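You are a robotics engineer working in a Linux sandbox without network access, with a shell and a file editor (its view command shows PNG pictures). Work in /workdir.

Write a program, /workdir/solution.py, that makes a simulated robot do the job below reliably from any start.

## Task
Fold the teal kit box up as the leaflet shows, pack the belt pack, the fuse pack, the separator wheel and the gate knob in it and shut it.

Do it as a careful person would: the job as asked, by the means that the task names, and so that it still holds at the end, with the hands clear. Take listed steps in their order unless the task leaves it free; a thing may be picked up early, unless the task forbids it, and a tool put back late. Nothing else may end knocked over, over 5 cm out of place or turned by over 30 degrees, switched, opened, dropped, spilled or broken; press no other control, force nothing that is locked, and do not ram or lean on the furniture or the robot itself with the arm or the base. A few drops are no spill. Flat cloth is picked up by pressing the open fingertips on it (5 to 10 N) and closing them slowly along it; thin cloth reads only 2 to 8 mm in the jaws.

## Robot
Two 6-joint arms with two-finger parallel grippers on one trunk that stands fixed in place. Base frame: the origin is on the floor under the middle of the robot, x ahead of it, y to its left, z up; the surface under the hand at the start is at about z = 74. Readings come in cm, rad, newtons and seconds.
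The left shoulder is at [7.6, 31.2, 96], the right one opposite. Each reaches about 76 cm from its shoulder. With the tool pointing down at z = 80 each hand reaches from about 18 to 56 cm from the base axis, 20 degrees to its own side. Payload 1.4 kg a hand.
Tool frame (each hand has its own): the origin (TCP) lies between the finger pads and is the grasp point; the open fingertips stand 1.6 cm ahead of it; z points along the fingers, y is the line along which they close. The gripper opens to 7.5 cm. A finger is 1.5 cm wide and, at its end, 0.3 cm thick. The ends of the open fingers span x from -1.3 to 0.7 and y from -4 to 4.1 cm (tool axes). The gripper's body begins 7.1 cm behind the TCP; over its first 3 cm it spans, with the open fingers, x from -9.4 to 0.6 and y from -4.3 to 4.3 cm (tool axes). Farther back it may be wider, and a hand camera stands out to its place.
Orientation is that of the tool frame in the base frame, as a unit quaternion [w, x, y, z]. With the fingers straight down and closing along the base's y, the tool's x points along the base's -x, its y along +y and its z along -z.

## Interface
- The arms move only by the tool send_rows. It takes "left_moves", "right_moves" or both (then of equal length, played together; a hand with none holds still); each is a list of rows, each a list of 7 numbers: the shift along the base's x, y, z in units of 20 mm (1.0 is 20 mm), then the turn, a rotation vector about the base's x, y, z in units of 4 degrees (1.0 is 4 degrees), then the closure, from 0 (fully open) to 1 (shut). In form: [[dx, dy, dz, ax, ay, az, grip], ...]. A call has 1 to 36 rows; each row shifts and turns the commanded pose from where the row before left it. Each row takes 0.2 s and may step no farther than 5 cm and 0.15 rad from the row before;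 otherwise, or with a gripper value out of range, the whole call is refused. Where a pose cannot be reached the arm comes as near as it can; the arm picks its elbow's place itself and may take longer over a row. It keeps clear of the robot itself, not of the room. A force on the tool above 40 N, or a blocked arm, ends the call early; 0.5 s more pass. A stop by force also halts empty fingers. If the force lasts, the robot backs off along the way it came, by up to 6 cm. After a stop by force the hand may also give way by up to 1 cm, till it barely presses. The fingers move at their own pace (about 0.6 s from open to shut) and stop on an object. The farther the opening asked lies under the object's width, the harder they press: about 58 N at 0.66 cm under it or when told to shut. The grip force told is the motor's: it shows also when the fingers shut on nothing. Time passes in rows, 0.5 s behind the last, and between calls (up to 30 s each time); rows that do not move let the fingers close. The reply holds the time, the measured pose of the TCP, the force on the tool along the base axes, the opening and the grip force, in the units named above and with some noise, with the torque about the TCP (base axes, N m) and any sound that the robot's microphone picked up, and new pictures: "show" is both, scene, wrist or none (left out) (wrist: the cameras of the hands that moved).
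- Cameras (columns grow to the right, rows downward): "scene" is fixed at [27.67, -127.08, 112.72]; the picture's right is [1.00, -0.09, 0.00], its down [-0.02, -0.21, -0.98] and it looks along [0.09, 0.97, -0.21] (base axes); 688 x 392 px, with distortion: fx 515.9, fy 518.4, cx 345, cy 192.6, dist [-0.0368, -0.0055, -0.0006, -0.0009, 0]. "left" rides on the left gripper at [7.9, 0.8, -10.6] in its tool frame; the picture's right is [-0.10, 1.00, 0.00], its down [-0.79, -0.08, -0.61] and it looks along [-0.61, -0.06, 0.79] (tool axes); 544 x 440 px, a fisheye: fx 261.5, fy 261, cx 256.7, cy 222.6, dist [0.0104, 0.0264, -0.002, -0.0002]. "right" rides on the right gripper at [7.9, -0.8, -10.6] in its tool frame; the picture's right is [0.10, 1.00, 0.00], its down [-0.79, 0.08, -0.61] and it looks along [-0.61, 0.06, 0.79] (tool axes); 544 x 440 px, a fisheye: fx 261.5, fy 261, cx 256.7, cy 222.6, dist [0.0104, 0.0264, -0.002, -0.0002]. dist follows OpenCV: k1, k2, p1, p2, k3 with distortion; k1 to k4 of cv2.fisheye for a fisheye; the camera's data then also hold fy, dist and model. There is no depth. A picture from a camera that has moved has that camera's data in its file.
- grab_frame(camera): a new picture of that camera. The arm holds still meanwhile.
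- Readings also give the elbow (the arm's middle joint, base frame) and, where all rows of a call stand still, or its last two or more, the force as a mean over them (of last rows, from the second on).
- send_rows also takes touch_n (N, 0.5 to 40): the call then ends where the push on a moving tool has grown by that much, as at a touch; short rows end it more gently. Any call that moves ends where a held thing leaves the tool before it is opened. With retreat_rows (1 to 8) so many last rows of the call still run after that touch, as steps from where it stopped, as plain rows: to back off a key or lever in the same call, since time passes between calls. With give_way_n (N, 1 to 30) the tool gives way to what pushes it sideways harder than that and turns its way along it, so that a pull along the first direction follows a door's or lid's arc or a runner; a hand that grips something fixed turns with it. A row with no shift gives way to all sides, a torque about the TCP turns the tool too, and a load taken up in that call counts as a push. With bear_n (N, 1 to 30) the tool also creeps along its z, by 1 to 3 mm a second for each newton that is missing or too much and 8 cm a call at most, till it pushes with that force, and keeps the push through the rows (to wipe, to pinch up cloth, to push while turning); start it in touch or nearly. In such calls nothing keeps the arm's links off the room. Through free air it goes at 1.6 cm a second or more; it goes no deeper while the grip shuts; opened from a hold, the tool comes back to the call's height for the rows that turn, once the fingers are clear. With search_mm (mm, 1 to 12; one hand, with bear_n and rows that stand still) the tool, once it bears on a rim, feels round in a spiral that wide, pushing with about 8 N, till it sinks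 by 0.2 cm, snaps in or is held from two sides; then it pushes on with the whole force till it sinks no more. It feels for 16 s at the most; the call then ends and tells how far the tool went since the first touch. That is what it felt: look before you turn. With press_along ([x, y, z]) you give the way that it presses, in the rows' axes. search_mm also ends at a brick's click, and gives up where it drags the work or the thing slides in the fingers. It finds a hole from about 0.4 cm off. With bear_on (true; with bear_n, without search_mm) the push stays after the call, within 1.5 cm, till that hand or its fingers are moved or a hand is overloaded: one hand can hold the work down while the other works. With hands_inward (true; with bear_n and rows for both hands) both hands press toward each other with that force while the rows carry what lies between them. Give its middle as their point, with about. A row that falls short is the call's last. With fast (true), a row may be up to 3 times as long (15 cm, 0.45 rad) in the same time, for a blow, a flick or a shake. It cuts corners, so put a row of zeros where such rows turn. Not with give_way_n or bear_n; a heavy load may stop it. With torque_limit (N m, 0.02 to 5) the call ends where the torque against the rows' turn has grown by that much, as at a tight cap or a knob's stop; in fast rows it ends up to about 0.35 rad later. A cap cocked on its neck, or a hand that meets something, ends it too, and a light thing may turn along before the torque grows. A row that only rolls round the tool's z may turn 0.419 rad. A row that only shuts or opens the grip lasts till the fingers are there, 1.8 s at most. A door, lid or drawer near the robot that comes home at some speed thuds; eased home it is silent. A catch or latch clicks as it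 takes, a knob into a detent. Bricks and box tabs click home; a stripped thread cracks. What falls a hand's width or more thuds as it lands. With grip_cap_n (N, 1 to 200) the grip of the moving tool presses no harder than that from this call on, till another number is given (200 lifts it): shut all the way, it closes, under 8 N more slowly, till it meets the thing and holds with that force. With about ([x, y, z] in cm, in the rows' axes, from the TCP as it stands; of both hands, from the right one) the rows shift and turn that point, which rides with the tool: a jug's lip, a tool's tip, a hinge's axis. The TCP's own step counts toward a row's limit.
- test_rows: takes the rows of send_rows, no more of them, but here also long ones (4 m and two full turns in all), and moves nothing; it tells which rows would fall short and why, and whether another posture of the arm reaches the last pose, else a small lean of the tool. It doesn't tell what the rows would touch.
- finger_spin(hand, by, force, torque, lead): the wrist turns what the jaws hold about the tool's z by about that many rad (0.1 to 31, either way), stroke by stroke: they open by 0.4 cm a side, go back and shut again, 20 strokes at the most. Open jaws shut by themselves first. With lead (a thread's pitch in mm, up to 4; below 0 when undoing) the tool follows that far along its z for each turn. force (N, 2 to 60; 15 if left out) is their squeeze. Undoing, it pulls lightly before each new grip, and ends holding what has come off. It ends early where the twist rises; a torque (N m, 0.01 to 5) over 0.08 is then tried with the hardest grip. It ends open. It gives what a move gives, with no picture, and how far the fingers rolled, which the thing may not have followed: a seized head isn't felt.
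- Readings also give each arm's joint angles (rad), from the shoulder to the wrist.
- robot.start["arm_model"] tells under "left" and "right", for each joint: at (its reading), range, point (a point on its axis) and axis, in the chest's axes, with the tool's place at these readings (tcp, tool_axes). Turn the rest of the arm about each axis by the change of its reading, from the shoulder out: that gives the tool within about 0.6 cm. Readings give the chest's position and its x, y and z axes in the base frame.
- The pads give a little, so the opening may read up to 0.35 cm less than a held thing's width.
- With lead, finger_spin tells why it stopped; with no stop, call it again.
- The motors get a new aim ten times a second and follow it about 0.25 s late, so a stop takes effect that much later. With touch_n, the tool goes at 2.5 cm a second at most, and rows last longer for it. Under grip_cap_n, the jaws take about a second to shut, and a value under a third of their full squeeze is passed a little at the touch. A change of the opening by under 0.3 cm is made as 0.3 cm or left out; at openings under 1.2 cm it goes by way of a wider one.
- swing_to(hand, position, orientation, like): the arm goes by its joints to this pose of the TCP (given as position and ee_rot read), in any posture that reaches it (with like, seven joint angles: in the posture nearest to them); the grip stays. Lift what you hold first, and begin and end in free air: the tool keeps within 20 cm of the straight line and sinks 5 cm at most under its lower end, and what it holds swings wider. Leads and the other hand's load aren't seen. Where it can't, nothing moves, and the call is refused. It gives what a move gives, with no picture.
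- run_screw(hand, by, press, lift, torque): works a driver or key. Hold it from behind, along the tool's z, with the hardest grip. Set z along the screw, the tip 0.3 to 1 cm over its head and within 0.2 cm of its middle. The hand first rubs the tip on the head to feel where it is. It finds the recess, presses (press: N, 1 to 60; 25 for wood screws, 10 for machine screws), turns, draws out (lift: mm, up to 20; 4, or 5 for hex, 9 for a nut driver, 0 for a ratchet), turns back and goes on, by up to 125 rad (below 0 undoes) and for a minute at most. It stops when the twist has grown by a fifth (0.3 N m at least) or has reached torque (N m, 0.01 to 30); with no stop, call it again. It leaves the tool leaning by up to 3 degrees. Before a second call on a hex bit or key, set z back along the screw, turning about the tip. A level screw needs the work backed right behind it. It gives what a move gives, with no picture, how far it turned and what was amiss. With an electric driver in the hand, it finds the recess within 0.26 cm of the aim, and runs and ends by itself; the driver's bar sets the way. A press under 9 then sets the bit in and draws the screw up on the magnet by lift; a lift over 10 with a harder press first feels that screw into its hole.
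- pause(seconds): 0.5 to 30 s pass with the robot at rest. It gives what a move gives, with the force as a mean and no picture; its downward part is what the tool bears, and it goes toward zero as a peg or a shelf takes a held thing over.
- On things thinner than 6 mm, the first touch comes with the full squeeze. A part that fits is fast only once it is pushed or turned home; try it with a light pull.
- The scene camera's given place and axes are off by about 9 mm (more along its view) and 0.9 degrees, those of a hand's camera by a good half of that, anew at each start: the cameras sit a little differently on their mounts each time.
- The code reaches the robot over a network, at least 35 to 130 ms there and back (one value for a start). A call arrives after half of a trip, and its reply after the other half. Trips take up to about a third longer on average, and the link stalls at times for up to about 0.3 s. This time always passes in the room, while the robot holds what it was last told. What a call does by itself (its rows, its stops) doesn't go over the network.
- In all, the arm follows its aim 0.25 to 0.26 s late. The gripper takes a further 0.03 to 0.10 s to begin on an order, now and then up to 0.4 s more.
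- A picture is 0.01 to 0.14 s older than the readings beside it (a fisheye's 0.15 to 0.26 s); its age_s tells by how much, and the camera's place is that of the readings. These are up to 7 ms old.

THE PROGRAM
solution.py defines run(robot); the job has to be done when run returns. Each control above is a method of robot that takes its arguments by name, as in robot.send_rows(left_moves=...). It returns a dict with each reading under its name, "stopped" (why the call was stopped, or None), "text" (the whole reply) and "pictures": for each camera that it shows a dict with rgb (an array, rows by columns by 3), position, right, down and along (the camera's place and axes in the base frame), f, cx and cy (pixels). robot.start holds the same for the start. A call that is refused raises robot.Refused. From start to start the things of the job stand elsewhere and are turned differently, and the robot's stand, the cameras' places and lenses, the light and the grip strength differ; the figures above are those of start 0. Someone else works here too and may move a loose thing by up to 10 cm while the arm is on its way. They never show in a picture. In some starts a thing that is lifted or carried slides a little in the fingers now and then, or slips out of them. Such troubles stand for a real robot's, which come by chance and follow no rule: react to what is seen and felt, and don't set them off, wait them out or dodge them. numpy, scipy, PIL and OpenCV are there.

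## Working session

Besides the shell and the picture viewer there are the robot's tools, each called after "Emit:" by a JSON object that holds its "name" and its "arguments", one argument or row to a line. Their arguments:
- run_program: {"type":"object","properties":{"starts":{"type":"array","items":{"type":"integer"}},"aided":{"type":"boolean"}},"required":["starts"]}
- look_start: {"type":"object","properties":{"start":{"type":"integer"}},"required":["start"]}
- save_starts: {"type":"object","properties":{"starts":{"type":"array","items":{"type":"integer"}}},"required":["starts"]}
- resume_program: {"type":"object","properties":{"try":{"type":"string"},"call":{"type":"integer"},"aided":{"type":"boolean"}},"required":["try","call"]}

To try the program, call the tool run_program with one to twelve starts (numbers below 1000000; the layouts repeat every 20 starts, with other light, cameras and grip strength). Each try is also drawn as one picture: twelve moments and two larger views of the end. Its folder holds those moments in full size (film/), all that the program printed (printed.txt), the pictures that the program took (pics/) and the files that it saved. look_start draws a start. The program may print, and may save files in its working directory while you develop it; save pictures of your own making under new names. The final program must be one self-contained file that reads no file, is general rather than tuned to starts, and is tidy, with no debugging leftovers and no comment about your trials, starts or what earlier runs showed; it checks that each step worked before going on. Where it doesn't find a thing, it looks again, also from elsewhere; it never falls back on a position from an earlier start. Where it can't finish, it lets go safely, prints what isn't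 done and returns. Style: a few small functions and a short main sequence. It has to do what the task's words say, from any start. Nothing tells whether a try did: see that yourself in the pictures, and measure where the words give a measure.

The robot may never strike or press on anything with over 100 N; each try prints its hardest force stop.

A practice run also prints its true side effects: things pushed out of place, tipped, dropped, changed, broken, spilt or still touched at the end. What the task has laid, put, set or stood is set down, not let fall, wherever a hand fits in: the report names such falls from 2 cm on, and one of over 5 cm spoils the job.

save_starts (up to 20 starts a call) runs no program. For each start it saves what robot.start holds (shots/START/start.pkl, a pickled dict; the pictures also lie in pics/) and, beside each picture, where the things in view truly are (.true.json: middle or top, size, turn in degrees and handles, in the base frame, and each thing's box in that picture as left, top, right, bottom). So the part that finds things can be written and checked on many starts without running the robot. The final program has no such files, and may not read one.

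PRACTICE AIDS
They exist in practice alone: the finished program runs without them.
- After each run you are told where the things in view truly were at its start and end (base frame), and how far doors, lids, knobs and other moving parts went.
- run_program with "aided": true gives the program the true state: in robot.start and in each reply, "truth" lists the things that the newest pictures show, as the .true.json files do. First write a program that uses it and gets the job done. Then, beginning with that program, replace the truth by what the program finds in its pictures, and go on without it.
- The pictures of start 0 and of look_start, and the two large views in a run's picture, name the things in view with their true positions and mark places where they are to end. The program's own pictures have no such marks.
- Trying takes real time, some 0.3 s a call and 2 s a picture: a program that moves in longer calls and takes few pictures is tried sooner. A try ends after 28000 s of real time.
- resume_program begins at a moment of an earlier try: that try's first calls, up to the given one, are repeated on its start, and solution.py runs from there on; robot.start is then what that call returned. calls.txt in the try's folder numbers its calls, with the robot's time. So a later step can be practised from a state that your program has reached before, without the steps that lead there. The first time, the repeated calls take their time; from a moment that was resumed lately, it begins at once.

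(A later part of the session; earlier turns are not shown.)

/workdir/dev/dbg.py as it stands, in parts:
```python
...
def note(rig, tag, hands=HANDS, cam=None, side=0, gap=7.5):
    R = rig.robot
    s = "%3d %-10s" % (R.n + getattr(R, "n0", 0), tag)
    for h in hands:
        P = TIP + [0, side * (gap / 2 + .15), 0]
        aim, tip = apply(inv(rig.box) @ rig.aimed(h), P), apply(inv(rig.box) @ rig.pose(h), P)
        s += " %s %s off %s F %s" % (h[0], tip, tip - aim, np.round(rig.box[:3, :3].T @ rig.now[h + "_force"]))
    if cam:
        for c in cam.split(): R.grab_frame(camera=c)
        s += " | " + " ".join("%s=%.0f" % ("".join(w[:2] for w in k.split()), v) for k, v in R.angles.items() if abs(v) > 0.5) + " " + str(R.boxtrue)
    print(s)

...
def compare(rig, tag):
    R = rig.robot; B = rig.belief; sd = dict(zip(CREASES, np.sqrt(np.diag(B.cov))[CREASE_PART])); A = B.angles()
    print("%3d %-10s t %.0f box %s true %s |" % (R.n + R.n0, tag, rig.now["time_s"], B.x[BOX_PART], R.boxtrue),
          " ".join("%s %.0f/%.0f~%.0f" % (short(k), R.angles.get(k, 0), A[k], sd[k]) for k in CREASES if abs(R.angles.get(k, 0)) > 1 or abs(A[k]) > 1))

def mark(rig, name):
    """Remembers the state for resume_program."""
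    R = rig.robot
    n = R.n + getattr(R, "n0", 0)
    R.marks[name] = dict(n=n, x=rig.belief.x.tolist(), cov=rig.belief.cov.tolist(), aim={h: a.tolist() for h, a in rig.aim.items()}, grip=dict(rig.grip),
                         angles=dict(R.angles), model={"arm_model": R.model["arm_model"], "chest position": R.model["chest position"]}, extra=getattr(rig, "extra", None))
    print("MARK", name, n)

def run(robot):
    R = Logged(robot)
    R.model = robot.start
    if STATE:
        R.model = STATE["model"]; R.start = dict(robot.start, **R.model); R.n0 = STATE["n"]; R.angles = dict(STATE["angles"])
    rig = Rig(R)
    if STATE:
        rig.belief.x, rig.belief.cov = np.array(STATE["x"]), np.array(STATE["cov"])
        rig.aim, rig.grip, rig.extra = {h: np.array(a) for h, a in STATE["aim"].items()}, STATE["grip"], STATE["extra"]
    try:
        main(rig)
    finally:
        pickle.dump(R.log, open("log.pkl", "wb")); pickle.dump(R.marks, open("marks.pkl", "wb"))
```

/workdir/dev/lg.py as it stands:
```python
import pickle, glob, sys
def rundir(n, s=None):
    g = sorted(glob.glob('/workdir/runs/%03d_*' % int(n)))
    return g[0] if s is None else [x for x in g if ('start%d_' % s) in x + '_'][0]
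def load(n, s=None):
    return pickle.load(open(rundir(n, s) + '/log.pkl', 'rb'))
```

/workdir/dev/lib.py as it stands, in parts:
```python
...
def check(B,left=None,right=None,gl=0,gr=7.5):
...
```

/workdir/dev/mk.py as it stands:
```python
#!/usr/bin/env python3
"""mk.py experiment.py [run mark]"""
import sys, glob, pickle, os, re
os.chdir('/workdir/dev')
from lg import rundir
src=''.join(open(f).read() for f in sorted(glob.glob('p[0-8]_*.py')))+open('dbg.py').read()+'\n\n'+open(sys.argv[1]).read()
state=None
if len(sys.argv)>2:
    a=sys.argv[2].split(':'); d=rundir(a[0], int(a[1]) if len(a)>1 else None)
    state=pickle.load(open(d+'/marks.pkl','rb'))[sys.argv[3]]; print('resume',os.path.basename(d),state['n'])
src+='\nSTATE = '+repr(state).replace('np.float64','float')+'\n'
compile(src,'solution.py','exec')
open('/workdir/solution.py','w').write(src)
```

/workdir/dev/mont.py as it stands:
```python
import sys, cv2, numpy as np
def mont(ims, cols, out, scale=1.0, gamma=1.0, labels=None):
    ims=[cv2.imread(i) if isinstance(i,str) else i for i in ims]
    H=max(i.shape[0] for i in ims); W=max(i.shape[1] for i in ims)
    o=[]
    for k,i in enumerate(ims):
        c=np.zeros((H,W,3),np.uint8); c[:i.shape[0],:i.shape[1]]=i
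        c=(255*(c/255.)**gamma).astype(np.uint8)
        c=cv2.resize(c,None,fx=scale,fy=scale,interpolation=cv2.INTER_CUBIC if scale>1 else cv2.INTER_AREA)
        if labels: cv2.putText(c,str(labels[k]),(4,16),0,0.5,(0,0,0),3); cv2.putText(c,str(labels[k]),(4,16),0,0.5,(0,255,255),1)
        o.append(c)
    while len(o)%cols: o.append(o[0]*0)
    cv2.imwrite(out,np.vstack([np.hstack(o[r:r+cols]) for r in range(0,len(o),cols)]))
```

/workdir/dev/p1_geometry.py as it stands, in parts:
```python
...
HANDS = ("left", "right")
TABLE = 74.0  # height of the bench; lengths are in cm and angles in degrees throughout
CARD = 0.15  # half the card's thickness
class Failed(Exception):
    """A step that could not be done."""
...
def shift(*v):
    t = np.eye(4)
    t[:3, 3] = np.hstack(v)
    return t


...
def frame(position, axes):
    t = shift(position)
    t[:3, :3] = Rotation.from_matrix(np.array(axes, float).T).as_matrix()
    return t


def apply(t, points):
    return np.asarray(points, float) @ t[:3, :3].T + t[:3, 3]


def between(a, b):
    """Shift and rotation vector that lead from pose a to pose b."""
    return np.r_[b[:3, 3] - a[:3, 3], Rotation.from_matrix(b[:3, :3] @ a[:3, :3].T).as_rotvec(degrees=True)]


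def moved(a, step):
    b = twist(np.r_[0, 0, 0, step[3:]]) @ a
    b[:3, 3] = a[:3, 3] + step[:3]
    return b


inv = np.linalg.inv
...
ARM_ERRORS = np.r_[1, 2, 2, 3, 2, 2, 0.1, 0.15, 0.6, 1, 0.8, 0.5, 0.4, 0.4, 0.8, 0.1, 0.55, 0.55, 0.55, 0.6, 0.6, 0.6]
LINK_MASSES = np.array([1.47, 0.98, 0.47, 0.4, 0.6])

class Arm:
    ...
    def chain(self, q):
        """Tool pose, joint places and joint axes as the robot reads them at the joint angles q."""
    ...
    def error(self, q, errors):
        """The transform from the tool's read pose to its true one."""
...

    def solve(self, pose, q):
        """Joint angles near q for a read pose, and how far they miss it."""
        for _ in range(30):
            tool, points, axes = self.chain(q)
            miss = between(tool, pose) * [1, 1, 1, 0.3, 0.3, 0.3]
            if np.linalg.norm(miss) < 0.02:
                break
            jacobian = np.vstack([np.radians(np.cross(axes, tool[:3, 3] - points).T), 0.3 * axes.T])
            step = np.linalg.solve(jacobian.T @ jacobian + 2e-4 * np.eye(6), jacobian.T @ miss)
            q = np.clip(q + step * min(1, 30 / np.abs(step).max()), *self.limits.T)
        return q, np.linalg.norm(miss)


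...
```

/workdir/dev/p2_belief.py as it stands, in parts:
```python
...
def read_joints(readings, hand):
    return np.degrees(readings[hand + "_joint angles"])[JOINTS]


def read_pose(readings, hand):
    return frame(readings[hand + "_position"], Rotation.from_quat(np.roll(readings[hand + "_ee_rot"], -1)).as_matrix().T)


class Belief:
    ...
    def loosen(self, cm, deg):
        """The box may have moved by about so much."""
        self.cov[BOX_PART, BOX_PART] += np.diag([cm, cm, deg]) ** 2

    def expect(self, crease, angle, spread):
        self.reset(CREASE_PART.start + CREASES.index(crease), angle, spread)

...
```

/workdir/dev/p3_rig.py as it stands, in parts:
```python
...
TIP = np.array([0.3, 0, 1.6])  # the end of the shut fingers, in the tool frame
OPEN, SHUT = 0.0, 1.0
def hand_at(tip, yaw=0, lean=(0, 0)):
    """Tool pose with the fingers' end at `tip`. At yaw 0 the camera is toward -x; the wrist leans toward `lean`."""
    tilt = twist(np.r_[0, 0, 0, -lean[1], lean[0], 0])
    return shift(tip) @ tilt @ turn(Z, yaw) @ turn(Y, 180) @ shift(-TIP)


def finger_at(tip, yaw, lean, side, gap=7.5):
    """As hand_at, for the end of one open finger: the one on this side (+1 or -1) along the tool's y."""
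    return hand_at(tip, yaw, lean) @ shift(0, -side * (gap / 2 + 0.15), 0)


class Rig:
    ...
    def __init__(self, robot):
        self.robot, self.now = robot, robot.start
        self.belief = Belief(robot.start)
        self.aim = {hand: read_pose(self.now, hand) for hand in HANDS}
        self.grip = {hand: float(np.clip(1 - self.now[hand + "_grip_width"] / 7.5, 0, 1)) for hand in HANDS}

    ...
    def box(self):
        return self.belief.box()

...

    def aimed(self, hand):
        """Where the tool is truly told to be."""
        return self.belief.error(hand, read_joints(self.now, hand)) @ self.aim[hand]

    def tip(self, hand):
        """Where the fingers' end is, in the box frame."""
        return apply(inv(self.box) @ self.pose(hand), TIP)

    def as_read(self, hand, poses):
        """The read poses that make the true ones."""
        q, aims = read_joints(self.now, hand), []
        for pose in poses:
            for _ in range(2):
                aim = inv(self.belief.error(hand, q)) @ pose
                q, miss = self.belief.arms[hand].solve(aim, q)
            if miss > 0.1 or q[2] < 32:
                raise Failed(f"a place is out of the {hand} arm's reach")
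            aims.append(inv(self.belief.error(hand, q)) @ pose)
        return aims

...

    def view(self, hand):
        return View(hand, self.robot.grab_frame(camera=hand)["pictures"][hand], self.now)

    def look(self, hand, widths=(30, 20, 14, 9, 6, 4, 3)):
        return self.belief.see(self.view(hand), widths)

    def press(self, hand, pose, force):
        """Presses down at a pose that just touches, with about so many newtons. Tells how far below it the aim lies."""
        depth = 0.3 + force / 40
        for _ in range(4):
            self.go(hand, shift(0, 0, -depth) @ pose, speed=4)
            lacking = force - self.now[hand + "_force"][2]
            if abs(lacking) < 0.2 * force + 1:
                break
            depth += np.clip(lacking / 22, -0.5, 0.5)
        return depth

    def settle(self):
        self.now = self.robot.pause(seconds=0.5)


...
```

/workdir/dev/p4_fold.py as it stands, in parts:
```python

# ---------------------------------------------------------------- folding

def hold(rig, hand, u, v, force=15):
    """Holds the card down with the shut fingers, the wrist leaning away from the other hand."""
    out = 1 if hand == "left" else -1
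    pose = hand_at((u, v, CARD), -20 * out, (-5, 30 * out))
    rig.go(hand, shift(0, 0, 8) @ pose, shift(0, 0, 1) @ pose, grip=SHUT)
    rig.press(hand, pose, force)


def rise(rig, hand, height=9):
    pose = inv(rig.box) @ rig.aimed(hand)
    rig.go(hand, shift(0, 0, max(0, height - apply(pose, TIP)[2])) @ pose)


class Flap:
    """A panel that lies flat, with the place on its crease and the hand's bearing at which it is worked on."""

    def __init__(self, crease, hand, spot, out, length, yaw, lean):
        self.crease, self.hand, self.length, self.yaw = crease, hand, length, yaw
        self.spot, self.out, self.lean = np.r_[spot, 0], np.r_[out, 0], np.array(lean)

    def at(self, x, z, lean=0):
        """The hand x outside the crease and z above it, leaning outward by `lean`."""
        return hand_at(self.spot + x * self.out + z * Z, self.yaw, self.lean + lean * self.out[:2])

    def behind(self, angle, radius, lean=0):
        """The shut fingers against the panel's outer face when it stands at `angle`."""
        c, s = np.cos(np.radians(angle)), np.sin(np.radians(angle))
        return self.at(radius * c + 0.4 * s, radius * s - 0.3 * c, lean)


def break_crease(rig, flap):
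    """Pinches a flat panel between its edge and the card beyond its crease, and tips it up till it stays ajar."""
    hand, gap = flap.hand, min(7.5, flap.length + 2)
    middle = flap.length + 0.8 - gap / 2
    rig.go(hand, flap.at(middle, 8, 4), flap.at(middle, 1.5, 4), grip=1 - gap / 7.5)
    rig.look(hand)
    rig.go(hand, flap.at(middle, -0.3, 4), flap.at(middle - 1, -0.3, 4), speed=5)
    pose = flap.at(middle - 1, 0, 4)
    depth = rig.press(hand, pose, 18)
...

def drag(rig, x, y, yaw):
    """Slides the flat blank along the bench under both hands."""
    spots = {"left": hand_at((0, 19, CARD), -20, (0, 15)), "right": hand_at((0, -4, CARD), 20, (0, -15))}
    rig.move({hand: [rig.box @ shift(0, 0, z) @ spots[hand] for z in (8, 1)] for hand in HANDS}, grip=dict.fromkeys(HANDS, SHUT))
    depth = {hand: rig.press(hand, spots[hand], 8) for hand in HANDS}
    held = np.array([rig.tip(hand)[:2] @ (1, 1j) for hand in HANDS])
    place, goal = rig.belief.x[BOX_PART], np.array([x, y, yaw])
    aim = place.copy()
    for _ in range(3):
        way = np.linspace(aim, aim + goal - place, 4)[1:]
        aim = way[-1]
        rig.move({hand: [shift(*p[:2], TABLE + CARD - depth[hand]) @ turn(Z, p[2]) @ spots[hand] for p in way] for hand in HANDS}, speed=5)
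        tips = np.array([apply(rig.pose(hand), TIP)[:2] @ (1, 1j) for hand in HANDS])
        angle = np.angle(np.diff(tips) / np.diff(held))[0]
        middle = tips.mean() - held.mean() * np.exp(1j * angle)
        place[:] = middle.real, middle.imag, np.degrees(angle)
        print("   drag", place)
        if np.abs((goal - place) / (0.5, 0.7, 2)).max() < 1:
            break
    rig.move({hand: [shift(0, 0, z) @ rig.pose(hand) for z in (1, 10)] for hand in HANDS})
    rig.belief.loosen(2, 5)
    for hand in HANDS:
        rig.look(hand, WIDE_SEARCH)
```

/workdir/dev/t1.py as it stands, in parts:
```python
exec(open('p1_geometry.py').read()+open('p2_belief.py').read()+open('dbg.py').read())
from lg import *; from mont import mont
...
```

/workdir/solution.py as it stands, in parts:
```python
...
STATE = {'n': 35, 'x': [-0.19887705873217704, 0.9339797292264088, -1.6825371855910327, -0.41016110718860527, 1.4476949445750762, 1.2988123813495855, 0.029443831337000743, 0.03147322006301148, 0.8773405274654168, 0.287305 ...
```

```bash
cd /workdir/dev; cat > t8.py <<'E'
from lib import *
def cmds(n,prev=None,s=None):
    L=load(n,s); aim={h:read_pose(L[0][2],h) for h in HANDS}
    if prev: aim={h:np.array(a) for h,a in pickle.load(open(rundir(prev[0])+'/marks.pkl','rb'))[prev[1]]['aim'].items()}
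    for name,kw,r in L[1:]:
        if name!='send_rows': continue
        for h in HANDS:
            if h+'_moves' in kw:
                for row in kw[h+'_moves']: aim[h]=moved(aim[h],np.array(row[:6])*[2,2,2,4,4,4])
                if r['stopped'] or 'row ' in r['text'] or 'bear_n' in kw: aim[h]=read_pose(r,h); continue
                yield h,aim[h],r
if __name__=="__main__":
  for n,prev in ((21,(18,'survey')),(22,(21,'held'))):
    for h,a,r in cmds(n,prev):
        q=read_joints(r,h); A=Arm(pickle.load(open(rundir(21)+'/marks.pkl','rb'))['held']['model'],h)
        tool,P,ax=A.chain(q); fix=tool@inv(read_pose(r,h))
        qa,m=A.solve(fix@a,q)
        F=np.array(r[h+'_force']);T=np.array(r[h+'_ft_torque'])
        tau=np.cross(ax,(tool[:3,3]-P)/100)@F+ax@T
        print(h[0],"dq",qa-q,"tau",-tau,"d",between(read_pose(r,h),a).round(1))
E
python3 t8.py
```

```text
l dq [ 0.32  0.18  0.32 -1.41  0.67  0.88] tau [-0.18  0.54  0.39 -0.    0.24 -0.02] d [ 0.2 -0.1 -0.2  0.3 -0.8  0.6]
r dq [-0.23  0.11  0.37 -1.26  0.62  0.6 ] tau [-0.19  0.84  0.5  -0.04  0.22  0.01] d [ 0.4 -0.1 -0.3 -0.1 -0.9 -0.9]
l dq [ 0.4   0.58  0.63 -2.23  1.06  0.85] tau [ 0.81  3.91  1.72 -0.61  0.28  0.02] d [ 0.2 -0.  -0.5  0.6 -1.1  0.5]
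l dq [ 0.22  0.23  0.12 -1.    0.95  0.63] tau [ 0.85  2.21  2.03  0.41 -0.05  0.04] d [ 0.3  0.  -0.2  0.7 -0.8  0.5]
r dq [-0.01  0.76  0.67 -2.13  1.2   0.21] tau [ 0.61  5.68  2.35 -0.85  0.38 -0.06] d [ 0.3 -0.2 -0.9 -0.6 -1.2 -0.3]
r dq [ 0.08  0.25  0.54 -1.47  1.32  0.18] tau [0.69 4.9  3.49 0.53 0.25 0.  ] d [ 0.3 -0.2 -0.5 -0.8 -1.2 -0.2]
r dq [ 0.04  0.14  0.37 -1.06  1.28  0.12] tau [ 0.72  3.4   2.6   0.48  0.05 -0.  ] d [ 0.3 -0.2 -0.3 -0.8 -1.1 -0.2]
l dq [ 0.13  0.21  0.21 -5.1  -0.22 -0.46] tau [ 0.81  2.12 -1.2  -2.07 -0.01  0.02] d [ 1.6 -1.  -0.4 -2.5 -4.1 -0.6]
r dq [-0.27 -0.29  0.67 -0.74  2.23 -0.99] tau [-0.43  1.09  1.19  0.44  0.4  -0.11] d [ 0.2 -0.8 -0.3 -2.  -1.3  0.5]
l dq [ 0.18  0.59 -0.59 -4.45  0.44 -0.6 ] tau [ 0.03  0.87 -1.9  -2.12  0.21 -0.06] d [ 1.8 -0.9 -0.5 -1.8 -4.3 -0.7]
r dq [-0.2  -0.21  0.53 -0.54  2.31  0.42] tau [ 0.09  2.19  2.43  0.89  0.3  -0.05] d [ 0.2 -0.7 -0.2 -2.1 -0.8 -0.8]
l dq [ 0.02 -0.56 -0.16  1.36  0.02  0.29] tau [ 0.13 -0.73 -0.28  0.26 -0.18  0.07] d [-0.3  0.2  0.5  0.4  0.6  0.3]
r dq [ 0.11 -0.66  0.21  0.93 -0.2  -0.07] tau [ 0.02 -0.39 -0.26  0.05 -0.08 -0.04] d [-0.4 -0.   0.3  0.   0.5  0.2]
l dq [ 0.17 -0.45  0.12 -0.98  0.33 -1.5 ] tau [ 0.33  0.31  1.73  1.19 -0.09  0.14] d [ 0.4 -0.3  0.3 -0.4 -1.7 -1.5]
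r dq [ 0.04  0.12 -0.03  0.81  0.47 -1.52] tau [-0.15 -0.81 -1.8  -1.64  0.06 -0.32] d [-0.2 -0.2 -0.1 -0.5  0.2  1.5]
r dq [ 0.16  0.53 -0.1  -0.53  0.13 -0.11] tau [-0.59 -0.92 -2.07 -2.03  0.26 -0.4 ] d [ 0.1  0.1 -0.4 -0.1 -0.2  0.3]
l dq [-0.15  0.55  0.46 -1.92 -2.47  0.31] tau [-0.9   4.85  0.44 -1.24 -0.72  0.12] d [-0.3 -0.6 -0.7 -2.   1.6 -0.6]
l dq [-0.21  0.83  0.6  -2.31 -2.88  0.25] tau [-1.51  6.29  1.38 -0.98 -0.74  0.15] d [-0.4 -0.6 -1.  -2.1  2.  -0.7]
r dq [ 0.01  0.75  0.2  -1.04 -0.21  0.11] tau [-0.22  1.38 -0.56 -1.55  0.1  -0.31] d [ 0.   0.1 -0.7  0.2  0.  -0.1]
r dq [ 0.31  0.38  0.62  4.98 -2.42  2.16] tau [ 1.38  3.51  4.07  2.38 -0.59  0.43] d [-3.  -0.3 -0.3 -0.6  7.  -1.8]
r dq [ 0.05 -0.11  0.17  0.48 -1.2   1.19] tau [ 0.37  0.51  1.76  1.53 -0.18  0.33] d [-0.5  0.2  0.1  0.6  1.3 -1.2]
r dq [-0.01 -0.01  0.06  0.1  -1.11  1.19] tau [-0.15  0.36  2.05  1.88 -0.01  0.35] d [-0.3  0.3  0.   0.7  0.9 -1.2]
r dq [ 0.13  0.02 -0.03  0.24 -1.08  1.31] tau [-0.09  0.31  1.66  1.51 -0.04  0.29] d [-0.4  0.3  0.   0.6  1.  -1.2]
r dq [ 0.06 -0.12 -0.05 -0.25 -1.22  1.17] tau [ 0.16  0.7   2.    1.55 -0.12  0.29] d [-0.1  0.4  0.1  1.1  0.4 -1.2]
```

```bash
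cd /workdir/dev; python3 - <<'E'
s=open('p1_geometry.py').read()
s=s.replace('''LINK_MASSES =''','''JOINT_SPRINGS = np.array([5, 5, 5, 0.175, 0.175, 0.175])  # N m for each degree that a joint is off its aim
LINK_MASSES =''')
s=s.replace('''    def solve(self, pose, q):
        """Joint angles near q''','''    def lead(self, q, force):
        """The transform by which the aim has to lead the tool for it to push with this force."""
        tool, points, axes = self.chain(q)
        torque = np.cross(axes, apply(tool, (0, 0, 1.5)) - points) @ force / 100
        return self.chain(q + torque / JOINT_SPRINGS)[0] @ inv(tool)

    def solve(self, pose, q):
        """Joint angles near q''')
open('p1_geometry.py','w').write(s)
s=open('p3_rig.py').read()
a=s.index('    def aimed('); b=s.index('    def tip(')
s=s[:a]+s[b:]
s=s.replace('''        self.grip = {hand: float(''','''        self.goal = dict(self.aim)
        self.push = {hand: np.zeros(3) for hand in HANDS}
        self.grip = {hand: float(''')
a=s.index('    def as_read('); b=s.index('    def view(')
s=s[:a]+'''    def aims(self, hand, poses, pushes):
        """What to tell the arm for the tool to be at these true poses and to push with these forces."""
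        arm, q, aims = self.belief.arms[hand], read_joints(self.now, hand), []
        for pose, push in zip(poses, pushes):
            for _ in range(2):
                q, miss = arm.solve(inv(self.belief.error(hand, q)) @ pose, q)
            if miss > 0.1 or q[2] < 32:
                raise Failed(f"a place is out of the {hand} arm's reach")
            aims.append(arm.lead(q, push) @ inv(self.belief.error(hand, q)) @ pose)
        return aims

    def move(self, paths, speed=10, grip=None, push=None, **options):
        """Takes hands through lists of true poses in step, at `speed` cm/s. Tells whether they got through.

        `grip` and `push` give a hand's closure and force: one for all of its poses, or one for each.
        """
        ends = {hand: [pose @ shift(TIP) for pose in [self.goal[hand], *path]] for hand, path in paths.items()}
        steps = {hand: np.array([between(a, b) for a, b in zip(way, way[1:])]) for hand, way in ends.items()}
        pushes = {hand: np.vstack([self.push[hand], np.broadcast_to((push or {}).get(hand, 0), (len(path), 3))])
                  for hand, path in paths.items()}
        cm, deg = 0.2 * speed, min(0.6 * speed + 2, 7)
        counts = np.max([np.linalg.norm(steps[hand][:, :3], axis=1) / cm + np.linalg.norm(np.diff(pushes[hand], axis=0), axis=1) / 2.5
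                         for hand in paths] + [np.linalg.norm(step[:, 3:], axis=1) / deg for step in steps.values()], 0)
        legs = [(leg, (i + 1) / n) for leg, n in enumerate(np.ceil(counts + 1e-6).astype(int)) for i in range(n)]
        rows = {}
        for hand, path in paths.items():
            poses = [moved(ends[hand][leg], t * steps[hand][leg]) @ shift(-TIP) for leg, t in legs]
            forces = [(1 - t) * pushes[hand][leg] + t * pushes[hand][leg + 1] for leg, t in legs]
            grips = np.broadcast_to((grip or {}).get(hand, self.grip[hand]), len(path))
            rows[hand] = list(zip(self.aims(hand, poses, forces), poses, forces, [grips[leg] for leg, _ in legs]))
        return all(self.send({hand: rows[hand][first:first + 36] for hand in rows}, **options) for first in range(0, len(legs), 36))

    def send(self, rows, **options):
        moves = {hand + "_moves": [[*(between(a[0], b[0]) / [2, 2, 2, 4, 4, 4]).tolist(), float(b[3])]
                                   for a, b in zip([[self.aim[hand]]] + way, way)] for hand, way in rows.items()}
        self.now = self.robot.send_rows(**moves, **options)
        through = not self.now["stopped"] and "row " not in self.now["text"]
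        for hand, way in rows.items():
            here = read_pose(self.now, hand), self.pose(hand), np.zeros(3), way[-1][3]
            self.aim[hand], self.goal[hand], self.push[hand], self.grip[hand] = way[-1] if through else here
        return through

    def go(self, hand, *poses, grip=None, push=(0, 0, 0), **options):
        """Takes one hand through poses, with forces, in the box frame."""
        return self.move({hand: [self.box @ pose for pose in poses]}, grip=None if grip is None else {hand: grip},
                         push={hand: np.array(push) @ self.box[:3, :3].T}, **options)

'''+s[b:]
open('p3_rig.py','w').write(s)
s=open('p4_fold.py').read().replace('rig.aimed(hand)','rig.goal[hand]'); open('p4_fold.py','w').write(s)
s=open('dbg.py').read().replace('rig.aimed(h)','rig.goal[h]')
s=s.replace('grip=dict(rig.grip),','grip={h: float(g) for h, g in rig.grip.items()}, goal={h: a.tolist() for h, a in rig.goal.items()}, push={h: a.tolist() for h, a in rig.push.items()},')
s=s.replace('''STATE["grip"], STATE["extra"]
''','''STATE["grip"], STATE["extra"]
        rig.goal = {h: np.array(STATE["goal"][h]) if "goal" in STATE else rig.belief.error(h, read_joints(rig.now, h)) @ rig.aim[h] for h in HANDS}
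        if "push" in STATE: rig.push = {h: np.array(a) for h, a in STATE["push"].items()}
''')
s=s.replace('''s += " %s %s off %s F %s" % (h[0], tip, tip - aim, np.round(rig.box[:3, :3].T @ rig.now[h + "_force"]))''',
'''s += " %s %s off %s tilt %s F %s" % (h[0], tip.round(1), (tip - aim).round(1), between(rig.goal[h], rig.pose(h))[3:5].round(), np.round(rig.box[:3, :3].T @ rig.now[h + "_force"]))''')
s=s.replace('''        P = TIP + [0, side * (gap / 2 + .15), 0]''','''        P = TIP + [0, side * (rig.now[h + "_grip_width"] / 2 + .15), 0]''')
open('dbg.py','w').write(s)
E
cat > e13.py <<'E'
def main(rig):
    at = lambda u, z: finger_at((u, 0, z), 90, (10, -15), -1)
    rig.belief.loosen(0.5, 1); rig.look("right"); compare(rig, "look")
    rig.go("right", at(16.2, 1), at(16.2, -0.7), speed=4)
    note(rig, "down", ["right"], side=-1)
    rig.go("right", at(15.1, -0.6), at(15.1, -0.6), push=[(0, 0, 0), (-9, 0, 0)], speed=3)
    note(rig, "in", side=-1, cam="right")
    mark(rig, "in")
    for a in (10, 20, 35, 50):
        rig.go("right", at(9.65 + 5.5 * np.cos(np.radians(a)), 5.5 * np.sin(np.radians(a))), push=(-9, 0, 0), speed=3)
        note(rig, "lift", side=-1, cam="right")
E
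./mk.py e13.py 21 held
```

```text
resume 021_start7 35
```

Emit:
{"name": "resume_program", "arguments": {
  "try": "021_start7",
  "call": 35,
  "aided": true
}}

```text
start 7: the program ran to its end; ended at 52 s after 12 calls; force stops 0; side effects: kit box is still touched; kit box right side is still touched; picture: runs/023_start7/film.png
truly, at the start (base frame, cm): teal kit box middle [33.8, -2.8, 74.1], turned 13.0 degrees; belt pack middle [61.7, 39.8, 74.9], turned -46.0 degrees; teal kit box inside top [33.7, -2.6, 74.3], turned 13.0 degrees; fuse pack middle [41.7, 32.3, 74.8], turned -117.0 degrees; separator wheel middle [29.7, -37.4, 74.9], turned 55.0 degrees; gate knob middle [45.6, -39.8, 75.0], turned 88.0 degrees; teal kit box back wall middle [31.3, 7.9, 74.1], turned to -0.0 degrees (shut 90.0, open 0.0); teal kit box lid middle [29.0, 18.0, 74.1], turned to 0.0 degrees (shut 90.0, open 0.0); teal kit box front wall middle [36.2, -13.4, 74.1], turned to -0.0 degrees (shut 90.0, open 0.0); teal kit box wall top middle [36.9, -16.4, 74.1], turned to -0.0 degrees (shut 90.0, open 0.0); teal kit box left front ear middle [24.1, -16.0, 74.1], turned to -0.0 degrees (shut 90.0, open 0.0); teal kit box right lid wing middle [39.9, 20.9, 74.1], turned to 0.0 degrees (shut 90.0, open 0.0); teal kit box inner wall middle [37.6, -19.4, 74.1], turned to -0.0 degrees (shut 90.0, open 0.0); teal kit box right back ear middle [43.4, 10.5, 74.1], turned to 0.0 degrees (shut 90.0, open 0.0); teal kit box left lid wing middle [17.9, 15.8, 74.1], turned to 0.0 degrees (shut 90.0, open 0.0); teal kit box left side middle [21.7, -5.6, 74.1], turned to 0.0 degrees (shut 90.0, open 0.0)
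truly, at the end (base frame, cm): teal kit box middle [36.4, -11.1, 74.1], turned 3.0 degrees; belt pack middle [61.7, 39.8, 74.9], turned -46.0 degrees; teal kit box inside top [36.4, -11.0, 74.3], turned 3.0 degrees; fuse pack middle [41.7, 32.3, 74.8], turned -117.0 degrees; separator wheel middle [29.7, -37.4, 74.9], turned 55.0 degrees; gate knob middle [45.6, -39.8, 75.0], turned 88.0 degrees; teal kit box right side middle [47.7, -10.6, 76.4], turned to 54.5 degrees (shut 90.0, open 0.0); teal kit box back wall middle [35.9, -0.2, 74.1], turned to 0.0 degrees (shut 90.0, open 0.0); teal kit box left side middle [24.0, -11.7, 74.2], turned to 0.2 degrees (shut 90.0, open 0.0); teal kit box right front ear middle [48.2, -21.4, 76.4], turned to 0.1 degrees (shut 90.0, open 0.0); teal kit box right back ear middle [47.2, 0.1, 76.4], turned to 0.2 degrees (shut 90.0, open 0.0); teal kit box front wall middle [36.9, -22.1, 74.1], turned to -0.0 degrees (shut 90.0, open 0.0); teal kit box left back ear middle [23.5, -1.0, 74.2], turned to 0.0 degrees (shut 90.0, open 0.0); teal kit box wall top middle [37.1, -25.1, 74.2], turned to 0.0 degrees (shut 90.0, open 0.0); teal kit box left front ear middle [24.5, -22.5, 74.2], turned to 0.1 degrees (shut 90.0, open 0.0); teal kit box inner wall middle [37.2, -28.2, 74.2], turned to 0.0 degrees (shut 90.0, open 0.0)
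truly, parts that move: teal kit box back wall turns from 90 (shut) to 0 (open) degrees: -0 at the start, -0 to -0 on the way, 0 at the end; teal kit box lid turns from 90 (shut) to 0 (open) degrees: 0 at the start, 0 to 0 on the way, 0 at the end; teal kit box front wall turns from 90 (shut) to 0 (open) degrees: -0 at the start, -0 to -0 on the way, -0 at the end; teal kit box wall top turns from 90 (shut) to 0 (open) degrees: -0 at the start, -0 to -0 on the way, 0 at the end; teal kit box left front ear turns from 90 (shut) to 0 (open) degrees: -0 at the start, -0 to 0.1 on the way, 0.1 at the end; teal kit box right lid wing turns from 90 (shut) to 0 (open) degrees: 0 at the start, 0 to 0 on the way, 0 at the end; teal kit box inner wall turns from 90 (shut) to 0 (open) degrees: -0 at the start, -0 to -0 on the way, 0 at the end; teal kit box right back ear turns from 90 (shut) to 0 (open) degrees: 0 at the start, 0 to 0.2 on the way, 0.2 at the end
 36 look       t 43 box [ 36.77 -10.89   2.81] true ([36.4, -11.1, 74.1], 3.0, 0) | 
 37 down       r [16.1 -0.1 -0. ] off [-0.  -0.1  0.7] tilt [-0. -0.] F [-8. -2.  6.]
 38 in         l [-1.  1. -0.] off [0.6 0.6 1. ] tilt [ 2. -2.] F [-5.  4. 17.] r [14.8  0.  -0.1] off [-0.3  0.   0.5] tilt [0. 1.] F [13.  2.  6.] | newi=1 ([36.5, -11.1, 74.1], 3.0, 0)
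MARK in 39
 40 lift       l [-1.  1. -0.] off [0.6 0.6 1. ] tilt [ 2. -2.] F [-6.  4. 17.] r [14.8  0.1  0.8] off [-0.3  0.1 -0.2] tilt [0. 0.] F [11.  2. -4.] | newi=1 fasi=7 ([36.5, -11.1, 74.1], 3.0, 0)
 42 lift       l [-1.  1. -0.] off [0.6 0.6 1. ] tilt [ 2. -2.] F [-7.  2. 18.] r [14.6 -0.   1.7] off [-0.2 -0.  -0.2] tilt [0. 1.] F [15.  1. -4.] | newi=1 fasi=16 ([36.4, -11.1, 74.1], 3.0, 0)
 44 lift       l [-1.  1. -0.] off [0.5 0.6 1. ] tilt [ 2. -2.] F [-5.  3. 16.] r [13.9 -0.1  3.1] off [-0.3 -0.1 -0.1] tilt [0. 1.] F [15.  1.  0.] | newi=1 fasi=33 ([36.4, -11.1, 74.1], 3.0, 0)
 46 lift       l [-1.   0.9 -0. ] off [0.5 0.6 1. ] tilt [ 2. -2.] F [-6.  3. 16.] r [12.6 -0.1  4.5] off [-0.6 -0.1  0.3] tilt [0. 1.] F [12.  1.  3.] | newi=1 fasi=54 ([36.4, -11.1, 74.1], 3.0, 0)
```

```bash
cd /workdir/dev; cat > e13.py <<'E'
def main(rig):
    at = lambda u, z, gap=7.5, lean=10: finger_at((9.65 + u, 0, z), 90, (lean, -15), -1, gap)
    cs = lambda a: np.array([np.cos(np.radians(a)), np.sin(np.radians(a))])
    rig.go("right", *[at(*(5.5 * cs(a))) for a in (15, 30, 45)], push=(-9, 0, 0), speed=3)
    note(rig, "lift", ["right"], side=-1, cam="right")
    for a, gap, lean in ((65, 6, 12), (90, 4.5, 16), (110, 3, 20), (125, 3, 20), (137, 3, 20), (147, 3, 20)):
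        c, s = cs(a)
        rig.go("right", at(4.2 * c + 0.15 * s, 4.2 * s - 0.15 * c, gap, lean), push=(-6 * s, 0, 6 * min(c, 0)), grip=1 - gap / 7.5, speed=3)
        note(rig, "arc %d" % a, ["right"], side=-1, cam="right")
    rig.now = rig.robot.pause(seconds=5)
    rig.go("right", at(-1, 4.2, 3, 15), at(2, 4.2, 3), at(2, 7.5, 3), speed=5)
    note(rig, "off", side=-1, cam="right")
    mark(rig, "off")
E
./mk.py e13.py 23 in
```

```text
resume 023_start7 39
```

Emit:
{"name": "resume_program", "arguments": {
  "try": "023_start7",
  "call": 39,
  "aided": true
}}

```text
start 7: the program ran to its end; ended at 66 s after 17 calls; force stops 0; side effects: kit box is still touched; picture: runs/024_start7/film.png
truly, at the start (base frame, cm): teal kit box middle [33.8, -2.8, 74.1], turned 13.0 degrees; belt pack middle [61.7, 39.8, 74.9], turned -46.0 degrees; teal kit box inside top [33.7, -2.6, 74.3], turned 13.0 degrees; fuse pack middle [41.7, 32.3, 74.8], turned -117.0 degrees; separator wheel middle [29.7, -37.4, 74.9], turned 55.0 degrees; gate knob middle [45.6, -39.8, 75.0], turned 88.0 degrees; teal kit box back wall middle [31.3, 7.9, 74.1], turned to -0.0 degrees (shut 90.0, open 0.0); teal kit box lid middle [29.0, 18.0, 74.1], turned to 0.0 degrees (shut 90.0, open 0.0); teal kit box front wall middle [36.2, -13.4, 74.1], turned to -0.0 degrees (shut 90.0, open 0.0); teal kit box wall top middle [36.9, -16.4, 74.1], turned to -0.0 degrees (shut 90.0, open 0.0); teal kit box left front ear middle [24.1, -16.0, 74.1], turned to -0.0 degrees (shut 90.0, open 0.0); teal kit box right lid wing middle [39.9, 20.9, 74.1], turned to 0.0 degrees (shut 90.0, open 0.0); teal kit box inner wall middle [37.6, -19.4, 74.1], turned to -0.0 degrees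 (shut 90.0, open 0.0); teal kit box right back ear middle [43.4, 10.5, 74.1], turned to 0.0 degrees (shut 90.0, open 0.0); teal kit box left lid wing middle [17.9, 15.8, 74.1], turned to 0.0 degrees (shut 90.0, open 0.0); teal kit box left side middle [21.7, -5.6, 74.1], turned to 0.0 degrees (shut 90.0, open 0.0)
truly, at the end (base frame, cm): teal kit box middle [36.5, -11.2, 74.1], turned 3.0 degrees; belt pack middle [61.7, 39.8, 74.9], turned -46.0 degrees; teal kit box inside top [36.5, -11.0, 74.3], turned 3.0 degrees; fuse pack middle [41.7, 32.3, 74.8], turned -117.0 degrees; separator wheel middle [29.7, -37.4, 74.9], turned 55.0 degrees; gate knob middle [45.6, -39.8, 75.0], turned 88.0 degrees; teal kit box right side middle [47.4, -10.6, 76.6], turned to 63.5 degrees (shut 90.0, open 0.0); teal kit box back wall middle [36.0, -0.2, 74.1], turned to 0.1 degrees (shut 90.0, open 0.0); teal kit box left side middle [24.1, -11.8, 74.2], turned to 0.2 degrees (shut 90.0, open 0.0); teal kit box front wall middle [37.1, -22.1, 74.1], turned to -0.0 degrees (shut 90.0, open 0.0); teal kit box right back ear middle [46.9, 0.1, 76.6], turned to -0.1 degrees (shut 90.0, open 0.0); teal kit box right front ear middle [47.9, -21.4, 76.6], turned to 0.0 degrees (shut 90.0, open 0.0); teal kit box left back ear middle [23.6, -1.0, 74.2], turned to 0.0 degrees (shut 90.0, open 0.0); teal kit box wall top middle [37.2, -25.2, 74.2], turned to 0.0 degrees (shut 90.0, open 0.0); teal kit box left front ear middle [24.7, -22.5, 74.2], turned to 0.1 degrees (shut 90.0, open 0.0); teal kit box inner wall middle [37.4, -28.2, 74.2], turned to 0.0 degrees (shut 90.0, open 0.0)
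truly, parts that move: teal kit box back wall turns from 90 (shut) to 0 (open) degrees: -0 at the start, -0 to 0.1 on the way, 0.1 at the end; teal kit box lid turns from 90 (shut) to 0 (open) degrees: 0 at the start, 0 to 0 on the way, 0 at the end; teal kit box front wall turns from 90 (shut) to 0 (open) degrees: -0 at the start, -0 to -0 on the way, -0 at the end; teal kit box wall top turns from 90 (shut) to 0 (open) degrees: -0 at the start, -0 to -0 on the way, 0 at the end; teal kit box left front ear turns from 90 (shut) to 0 (open) degrees: -0 at the start, -0 to 0.1 on the way, 0.1 at the end; teal kit box right lid wing turns from 90 (shut) to 0 (open) degrees: 0 at the start, 0 to 0 on the way, 0 at the end; teal kit box inner wall turns from 90 (shut) to 0 (open) degrees: -0 at the start, -0 to -0 on the way, 0 at the end; teal kit box right back ear turns from 90 (shut) to 0 (open) degrees: 0 at the start, -0.1 to 0.2 on the way, -0.1 at the end
 40 lift       r [13.1 -0.   4. ] off [-0.4 -0.   0.1] tilt [0. 1.] F [12.  1.  4.] | newi=1 fasi=47 ([36.5, -11.1, 74.1], 3.0, 0)
 42 arc 65     r [12.7 -0.1  4.3] off [ 1.1 -0.1  0.6] tilt [ 0. -3.] F [ 8. -1.  6.] | newi=1 fasi=53 ([36.5, -11.1, 74.1], 3.0, 0)
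 44 arc 90     r [11.3 -0.1  4.9] off [ 1.5 -0.1  0.7] tilt [-0. -4.] F [10.  0. 11.] | newi=1 fasi=69 ([36.5, -11.1, 74.1], 3.0, 0)
 46 arc 110    r [ 6.3 -0.4  4.6] off [-2.  -0.4  0.6] tilt [-1.  4.] F [-5. -1.  2.] | newi=1 fasi=128 ([36.5, -11.1, 74.1], 3.0, 0)
 48 arc 125    r [ 4.6 -0.8  3.9] off [-2.7 -0.8  0.4] tilt [-2.  6.] F [ 7.  3. -1.] | newi=1 fasi=65 ([36.5, -11.1, 74.1], 3.0, 0)
 50 arc 137    r [ 4.7 -0.6  3. ] off [-2.  -0.6  0. ] tilt [-2.  5.] F [ 6.  2. -2.] | newi=1 fasi=65 ([36.5, -11.1, 74.1], 3.0, 0)
 52 arc 147    r [ 4.8 -0.4  2.3] off [-1.4 -0.4 -0.1] tilt [-1.  3.] F [ 7.  1. -2.] | newi=1 fasi=65 ([36.5, -11.1, 74.1], 3.0, 0)
 55 off        l [-0.9  0.9 -0. ] off [0.6 0.6 1.1] tilt [ 2. -2.] F [-5.  3. 16.] r [11.9  0.   7.2] off [ 0.2  0.  -0.3] tilt [ 0. -0.] F [ 1.  1. -2.] | newi=1 fasi=64 ([36.5, -11.2, 74.1], 3.0, 0)
MARK off 56
```

```bash
cd /workdir/dev; cat > t8.py <<'E'
from lib import *
for bx in (36,37.5):
 B=shift(bx,-11.5,TABLE)
 print(bx)
 for hl in ((25,-10),(20,-20)):
  H=hand_at((1,0,0),90,hl)
  print("near lift",check(B,finger_at((-15.3,0,0),-90,(-8,12),-1),H,7.5,0))
  print("near up  ",check(B,finger_at((-16.3,0,4),-90,(-8,12),-1),H,7.5,0))
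  print("near 137 ",check(B,finger_at((-7,0,2.5),-90,(-20,12),-1,3),H,3,0))
 print("far lift",check(B,hand_at((-1,0,0),-90,(-25,15)),finger_at((16.3,0,4),90,(10,-15),-1)))
 print("far 137",check(B,hand_at((-1,0,0),-90,(-25,15)),finger_at((7,0,2.5),90,(20,-15),-1,3),0,3))
 print("far wing",check(B,finger_at((15,22.5,4),-90,(10,15),1),hand_at((-2,22.5,0),90,(-25,-15)),7.5,0))
 print("far wing172",check(B,finger_at((6,22.5,0.5),-90,(20,15),1,3),hand_at((-2,22.5,0),90,(-25,-15)),3,0))
 print("near wing",check(B,hand_at((2,22.5,0),-90,(25,10)),finger_at((-15,22.5,4),90,(-8,-12),1),0,7.5))
 print("near wing172",check(B,hand_at((2,22.5,0),-90,(25,10)),finger_at((-6,22.5,0.5),90,(-20,-12),1,3),0,3))
 print("flap",check(B,finger_at((0,34.6,4),0,(0,15),1),hand_at((0,18,0),0,(0,-25)),7.5,0))
 print("flap172",check(B,finger_at((0,25.5,0.5),0,(0,20),1,3),hand_at((0,18,0),0,(0,-25)),3,0))
 print("front",check(B,hand_at((0,-3,0),0,(-5,30)),finger_at((0,-20.7,4),0,(0,-15),-1),0,7.5))
print(apply(finger_at((0,0,0),-90,(0,0),-1),[0,0,0]),apply(finger_at((0,0,0),90,(0,0),-1),[0,0,0]),apply(finger_at((0,0,0),0,(0,0),-1),[0,0,0]))
E
python3 t8.py
```

```text
36
near lift l lim 57 elbow 86 plate 0.5 low 8.3 | r lim 23 elbow 76 plate 20.0 low 6.3 | apart 3.5 (83,99)
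near up   l lim 51 elbow 85 plate 0.2 low 12.3 | r lim 23 elbow 76 plate 20.0 low 6.3 | apart 2.2 (82,99)
near 137  l lim 60 elbow 85 plate 4.2 low 9.9 | r lim 23 elbow 76 plate 20.0 low 6.3 | apart 2.9 (84,88)
near lift l lim 57 elbow 86 plate 0.5 low 8.3 | r lim 36 elbow 90 plate 19.1 low 5.6 | apart 5.8 (83,98)
near up   l lim 51 elbow 85 plate 0.2 low 12.3 | r lim 36 elbow 90 plate 19.1 low 5.6 | apart 4.2 (83,99)
near 137  l lim 60 elbow 85 plate 4.2 low 9.9 | r lim 36 elbow 90 plate 19.1 low 5.6 | apart 4.5 (84,89)
far lift l lim 66 elbow 87 plate 7.2 low 6.2 | r lim 18 elbow 54 plate 21.6 low 11.8 | apart 7.0 (83,99)
far 137 l lim 66 elbow 87 plate 7.2 low 6.2 | r lim 20 elbow 69 plate 22.7 low 9.6 | apart 5.2 (54,51)
far wing l lim 22 elbow 60 plate 22.4 low 11.8 | r lim 68 elbow 90 plate 6.2 low 6.2 | apart 7.7 (99,84)
far wing172 l lim 25 elbow 74 plate 22.0 low 7.6 | r lim 68 elbow 90 plate 6.2 low 6.2 | apart 4.6 (22,22)
near wing l lim 20 elbow 71 plate 21.0 low 6.3 | r lim 51 elbow 85 plate 1.5 low 12.3 | apart 2.0 (99,82)
near wing172 l lim 20 elbow 71 plate 21.0 low 6.3 | r lim 63 elbow 86 plate 4.8 low 7.9 | apart 3.5 (88,83)
flap l lim 51 elbow 112 plate 9.4 low 12.4 | r lim 65 elbow 89 plate 8.2 low 6.3 | apart 9.2 (28,11)
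flap172 l lim 63 elbow 112 plate 8.2 low 8.0 | r lim 65 elbow 89 plate 8.2 low 6.3 | apart 4.1 (22,51)
front l lim 61 elbow 80 plate 7.2 low 5.7 | r lim 47 elbow 111 plate 9.4 low 12.4 | apart 11.1 (25,52)
37.5
near lift l lim 56 elbow 84 plate 1.9 low 8.3 | r lim 19 elbow 70 plate 21.3 low 6.3 | apart 3.0 (83,99)
near up   l lim 50 elbow 83 plate 1.7 low 12.3 | r lim 19 elbow 70 plate 21.3 low 6.3 | apart 1.6 (82,99)
near 137  l lim 59 elbow 83 plate 5.7 low 9.9 | r lim 19 elbow 70 plate 21.3 low 6.3 | apart 2.3 (84,88)
near lift l lim 56 elbow 84 plate 1.9 low 8.3 | r lim 33 elbow 85 plate 20.6 low 5.6 | apart 5.4 (83,99)
near up   l lim 50 elbow 83 plate 1.7 low 12.3 | r lim 33 elbow 85 plate 20.6 low 5.6 | apart 3.9 (83,99)
near 137  l lim 59 elbow 83 plate 5.7 low 9.9 | r lim 33 elbow 85 plate 20.6 low 5.6 | apart 4.1 (84,89)
far lift l lim 65 elbow 85 plate 8.7 low 6.2 | r lim 13 elbow 44 plate 20.3 low 11.8 | apart 5.8 (83,100)
far 137 l lim 65 elbow 85 plate 8.7 low 6.2 | r lim 16 elbow 62 plate 21.8 low 9.6 | apart 5.2 (54,51)
far wing l lim 17 elbow 52 plate 21.3 low 11.8 | r lim 67 elbow 88 plate 7.7 low 6.2 | apart 6.9 (100,84)
far wing172 l lim 21 elbow 67 plate 21.8 low 7.6 | r lim 67 elbow 88 plate 7.7 low 6.2 | apart 4.6 (22,22)
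near wing l lim 17 elbow 65 plate 20.6 low 6.3 | r lim 50 elbow 83 plate 3.0 low 12.3 | apart 1.5 (99,82)
near wing172 l lim 17 elbow 65 plate 20.6 low 6.3 | r lim 63 elbow 84 plate 6.3 low 7.9 | apart 2.8 (88,83)
flap l lim 49 elbow 108 plate 10.7 low 12.4 | r lim 62 elbow 84 plate 9.7 low 6.3 | apart 9.2 (28,11)
flap172 l lim 60 elbow 107 plate 9.7 low 8.0 | r lim 62 elbow 84 plate 9.7 low 6.3 | apart 4.1 (22,51)
front l lim 59 elbow 76 plate 8.7 low 5.7 | r lim 45 elbow 107 plate 10.7 low 12.4 | apart 11.1 (25,52)
[ 3.9 -0.3  1.6] [-3.9  0.3  1.6] [0.3 3.9 1.6]
```

```bash
cd /workdir/dev; python3 - <<'E'
s=open('p3_rig.py').read()
a=s.index('    def press('); b=s.index('    def settle(')
s=s[:a]+'''    def press(self, hand, pose, force):
        """Presses down at a pose that just touches, with about so many newtons."""
        push = 0.5 * force
        for _ in range(4):
            self.go(hand, shift(0, 0, -0.3) @ pose, push=-push * Z, speed=4)
            lacking = force - self.now[hand + "_force"][2]
            if abs(lacking) < 0.15 * force + 1:
                break
            push += np.clip(0.7 * lacking, -6, 6)

'''+s[b:]
s=s.replace('''    def tip(self, hand):
        """Where the fingers' end is, in the box frame."""
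        return apply(inv(self.box) @ self.pose(hand), TIP)''','''    def tip(self, hand, side=0):
        """Where the fingers' end is, or that of the finger on one side, in the box frame."""
        return apply(inv(self.box) @ self.pose(hand), TIP + side * (self.now[hand + "_grip_width"] / 2 + 0.15) * Y)''')
open('p3_rig.py','w').write(s)
s=open('p4_fold.py').read()
drag=s[s.index('def drag('):]
drag=drag.replace('''    depth = {hand: rig.press(hand, spots[hand], 8) for hand in HANDS}
''','''    for hand in HANDS:
        rig.press(hand, spots[hand], 8)
''').replace("TABLE + CARD - depth[hand])","TABLE + CARD - 0.3)").replace("for hand in HANDS}, speed=5)","for hand in HANDS}, speed=5, push=dict(rig.push))")
s='''

# ---------------------------------------------------------------- folding

OUTWARD = {"left": 1, "right": -1}  # each hand's own side, along y
OTHER = {"left": "right", "right": "left"}


def hold(rig, hand, pose, force=20):
    """Holds the card down with the shut fingers."""
    rig.go(hand, shift(0, 4 * OUTWARD[hand], 6) @ pose, shift(0, 0, 0.8) @ pose, grip=SHUT)
    rig.press(hand, pose, force)


def rise(rig, hand, height=8):
    pose = inv(rig.box) @ rig.goal[hand]
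    rig.go(hand, shift(0, 0, max(0.5, height - apply(pose, TIP)[2])) @ pose)


def park(rig, hand):
    """Takes a hand up and to its own side, where its camera has the box in view."""
    rise(rig, hand)
    s = OUTWARD[hand]
    rig.move({hand: [hand_at((36, 20 * s, 88), -60 * s, (0, 15 * s))]}, speed=15)


class Flap:
    """A panel beside a flat one: where on its crease it is worked on, by which hand, and how the other one holds."""

    def __init__(self, crease, hand, spot, out, length, lean, holder):
        self.crease, self.hand, self.length, self.lean, self.holder = crease, hand, length, lean, holder
        self.spot, self.out = np.r_[spot, 0.0], np.r_[out, 0.0]
        self.yaw = -90 * OUTWARD[hand] * abs(out[0])
        self.side = int(np.sign(hand_at((0, 0, 0), self.yaw)[:3, 1] @ self.out))

    def at(self, x, z, gap=7.5, lean=0):
        """The outer finger's end x outside the crease and z above it."""
        aside = 15 * OUTWARD[self.hand] * abs(self.out[0]) * Y
        return finger_at(self.spot + x * self.out + z * Z, self.yaw, (aside + (self.lean + lean) * self.out)[:2], self.side, gap)

    def finger(self, rig):
        """Where the outer finger's end is: how far outside the crease, and how far above it."""
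        tip = rig.tip(self.hand, self.side) - self.spot
        return np.array([tip @ self.out, tip[2]])


def polar(radius, angle):
    return radius * np.array([np.cos(np.radians(angle)), np.sin(np.radians(angle))])


def lift_edge(rig, flap):
    """Leans a fingertip on a flat panel's edge and draws it up by friction, so that it stays ajar."""
    hand, length = flap.hand, flap.length
    rig.go(hand, flap.at(length + 1.3, 4), flap.at(length + 1.3, 0.8), grip=OPEN)
    rig.press(hand, flap.at(length + 1.3, -CARD), 6)
    down, level = rig.push[hand][2] * Z, np.clip(flap.finger(rig)[1], -0.6, 0.3)
    rig.go(hand, *[flap.at(length, -CARD - 0.3)] * 2, push=[down, down - 9 * flap.out], speed=3)
    note(rig, "edge", [hand], side=flap.side)
    off = flap.finger(rig)[0] - length
    if abs(off) > 1.2:
        return False
    flap.spot += off * flap.out + (level + CARD) * Z
    rig.go(hand, *[flap.at(*polar(length, a)) for a in (10, 25, 40, 55)], push=-9 * flap.out, speed=3)
    note(rig, "lifted", [hand], side=flap.side, cam=hand)
    up = flap.finger(rig)[0] > polar(length, 55)[0] - 2.2
    rig.go(hand, flap.at(*polar(length, 40)), flap.at(length + 0.5, 2.5), speed=4)
    return up


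def bend_over(rig, flap, angle):
    """Pushes a panel that stands ajar over to `angle`, holds it there a while and lets it spring back."""
    hand, length, radius = flap.hand, flap.length, flap.length - 1.7
    rig.go(hand, flap.at(length + 0.7, 2.5), flap.at(length + 0.7, 0.5), grip=OPEN, speed=5)
    way = [(flap.at(*polar(length, a) - (0, 1.6)), -4 * flap.out, OPEN) for a in (25, 40, 55)]
    for a in np.linspace(75, angle + 4, 6):
        gap, normal = np.interp(a, (75, 120), (6.5, 3)), polar(1, a + 90)
        way.append((flap.at(*polar(radius, a) - 0.25 * normal, gap, np.interp(a, (75, 120), (2, 10))),
                    3.5 * (normal[0] * flap.out + normal[1] * Z), 1 - gap / 7.5))
    poses, pushes, grips = zip(*way)
    rig.go(hand, *poses, poses[-1], push=[*pushes, 2.5 * pushes[-1]], grip=[*grips, grips[-1]], speed=4)
    rig.now = rig.robot.pause(seconds=8)
    note(rig, "bent", [hand], side=flap.side, cam=hand)
    rig.go(hand, *poses[-2:3:-1], flap.at(2, radius + 0.3, 3), flap.at(2, length + 1.5, 3), speed=6)


def fold(rig, flap, angle):
    hold(rig, OTHER[flap.hand], flap.holder)
    note(rig, "held", [OTHER[flap.hand]])
    if lift_edge(rig, flap):
        bend_over(rig, flap, angle)
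    rig.belief.expect(flap.crease, 0.62 * (angle - 13), 10)
    rig.belief.loosen(0.4, 1)
    rig.look(flap.hand)
    compare(rig, flap.crease)


'''+drag
open('p4_fold.py','w').write(s)
E
cat > e14.py <<'E'
def main(rig):
    drag(rig, 37.5, -11.5, 0); compare(rig, "drag"); mark(rig, "drag")
    park(rig, "left")
    far = Flap("far side", "right", (9.65, 0), (1, 0), 5.5, 9, hand_at((-1, 0, CARD), -90, (-25, 15)))
    rig.go("right", far.at(6, 5), grip=OPEN)
    fold(rig, far, 137); mark(rig, "far")
    rise(rig, "left", 5)
    near = Flap("near side", "left", (-9.65, 0), (-1, 0), 5.5, 5, hand_at((1, 0, CARD), 90, (20, -20)))
    rig.go("left", near.at(6, 4), grip=OPEN)
    fold(rig, near, 137); mark(rig, "near")
E
./mk.py e14.py 21 drag
```

```text
resume 021_start7 27
```

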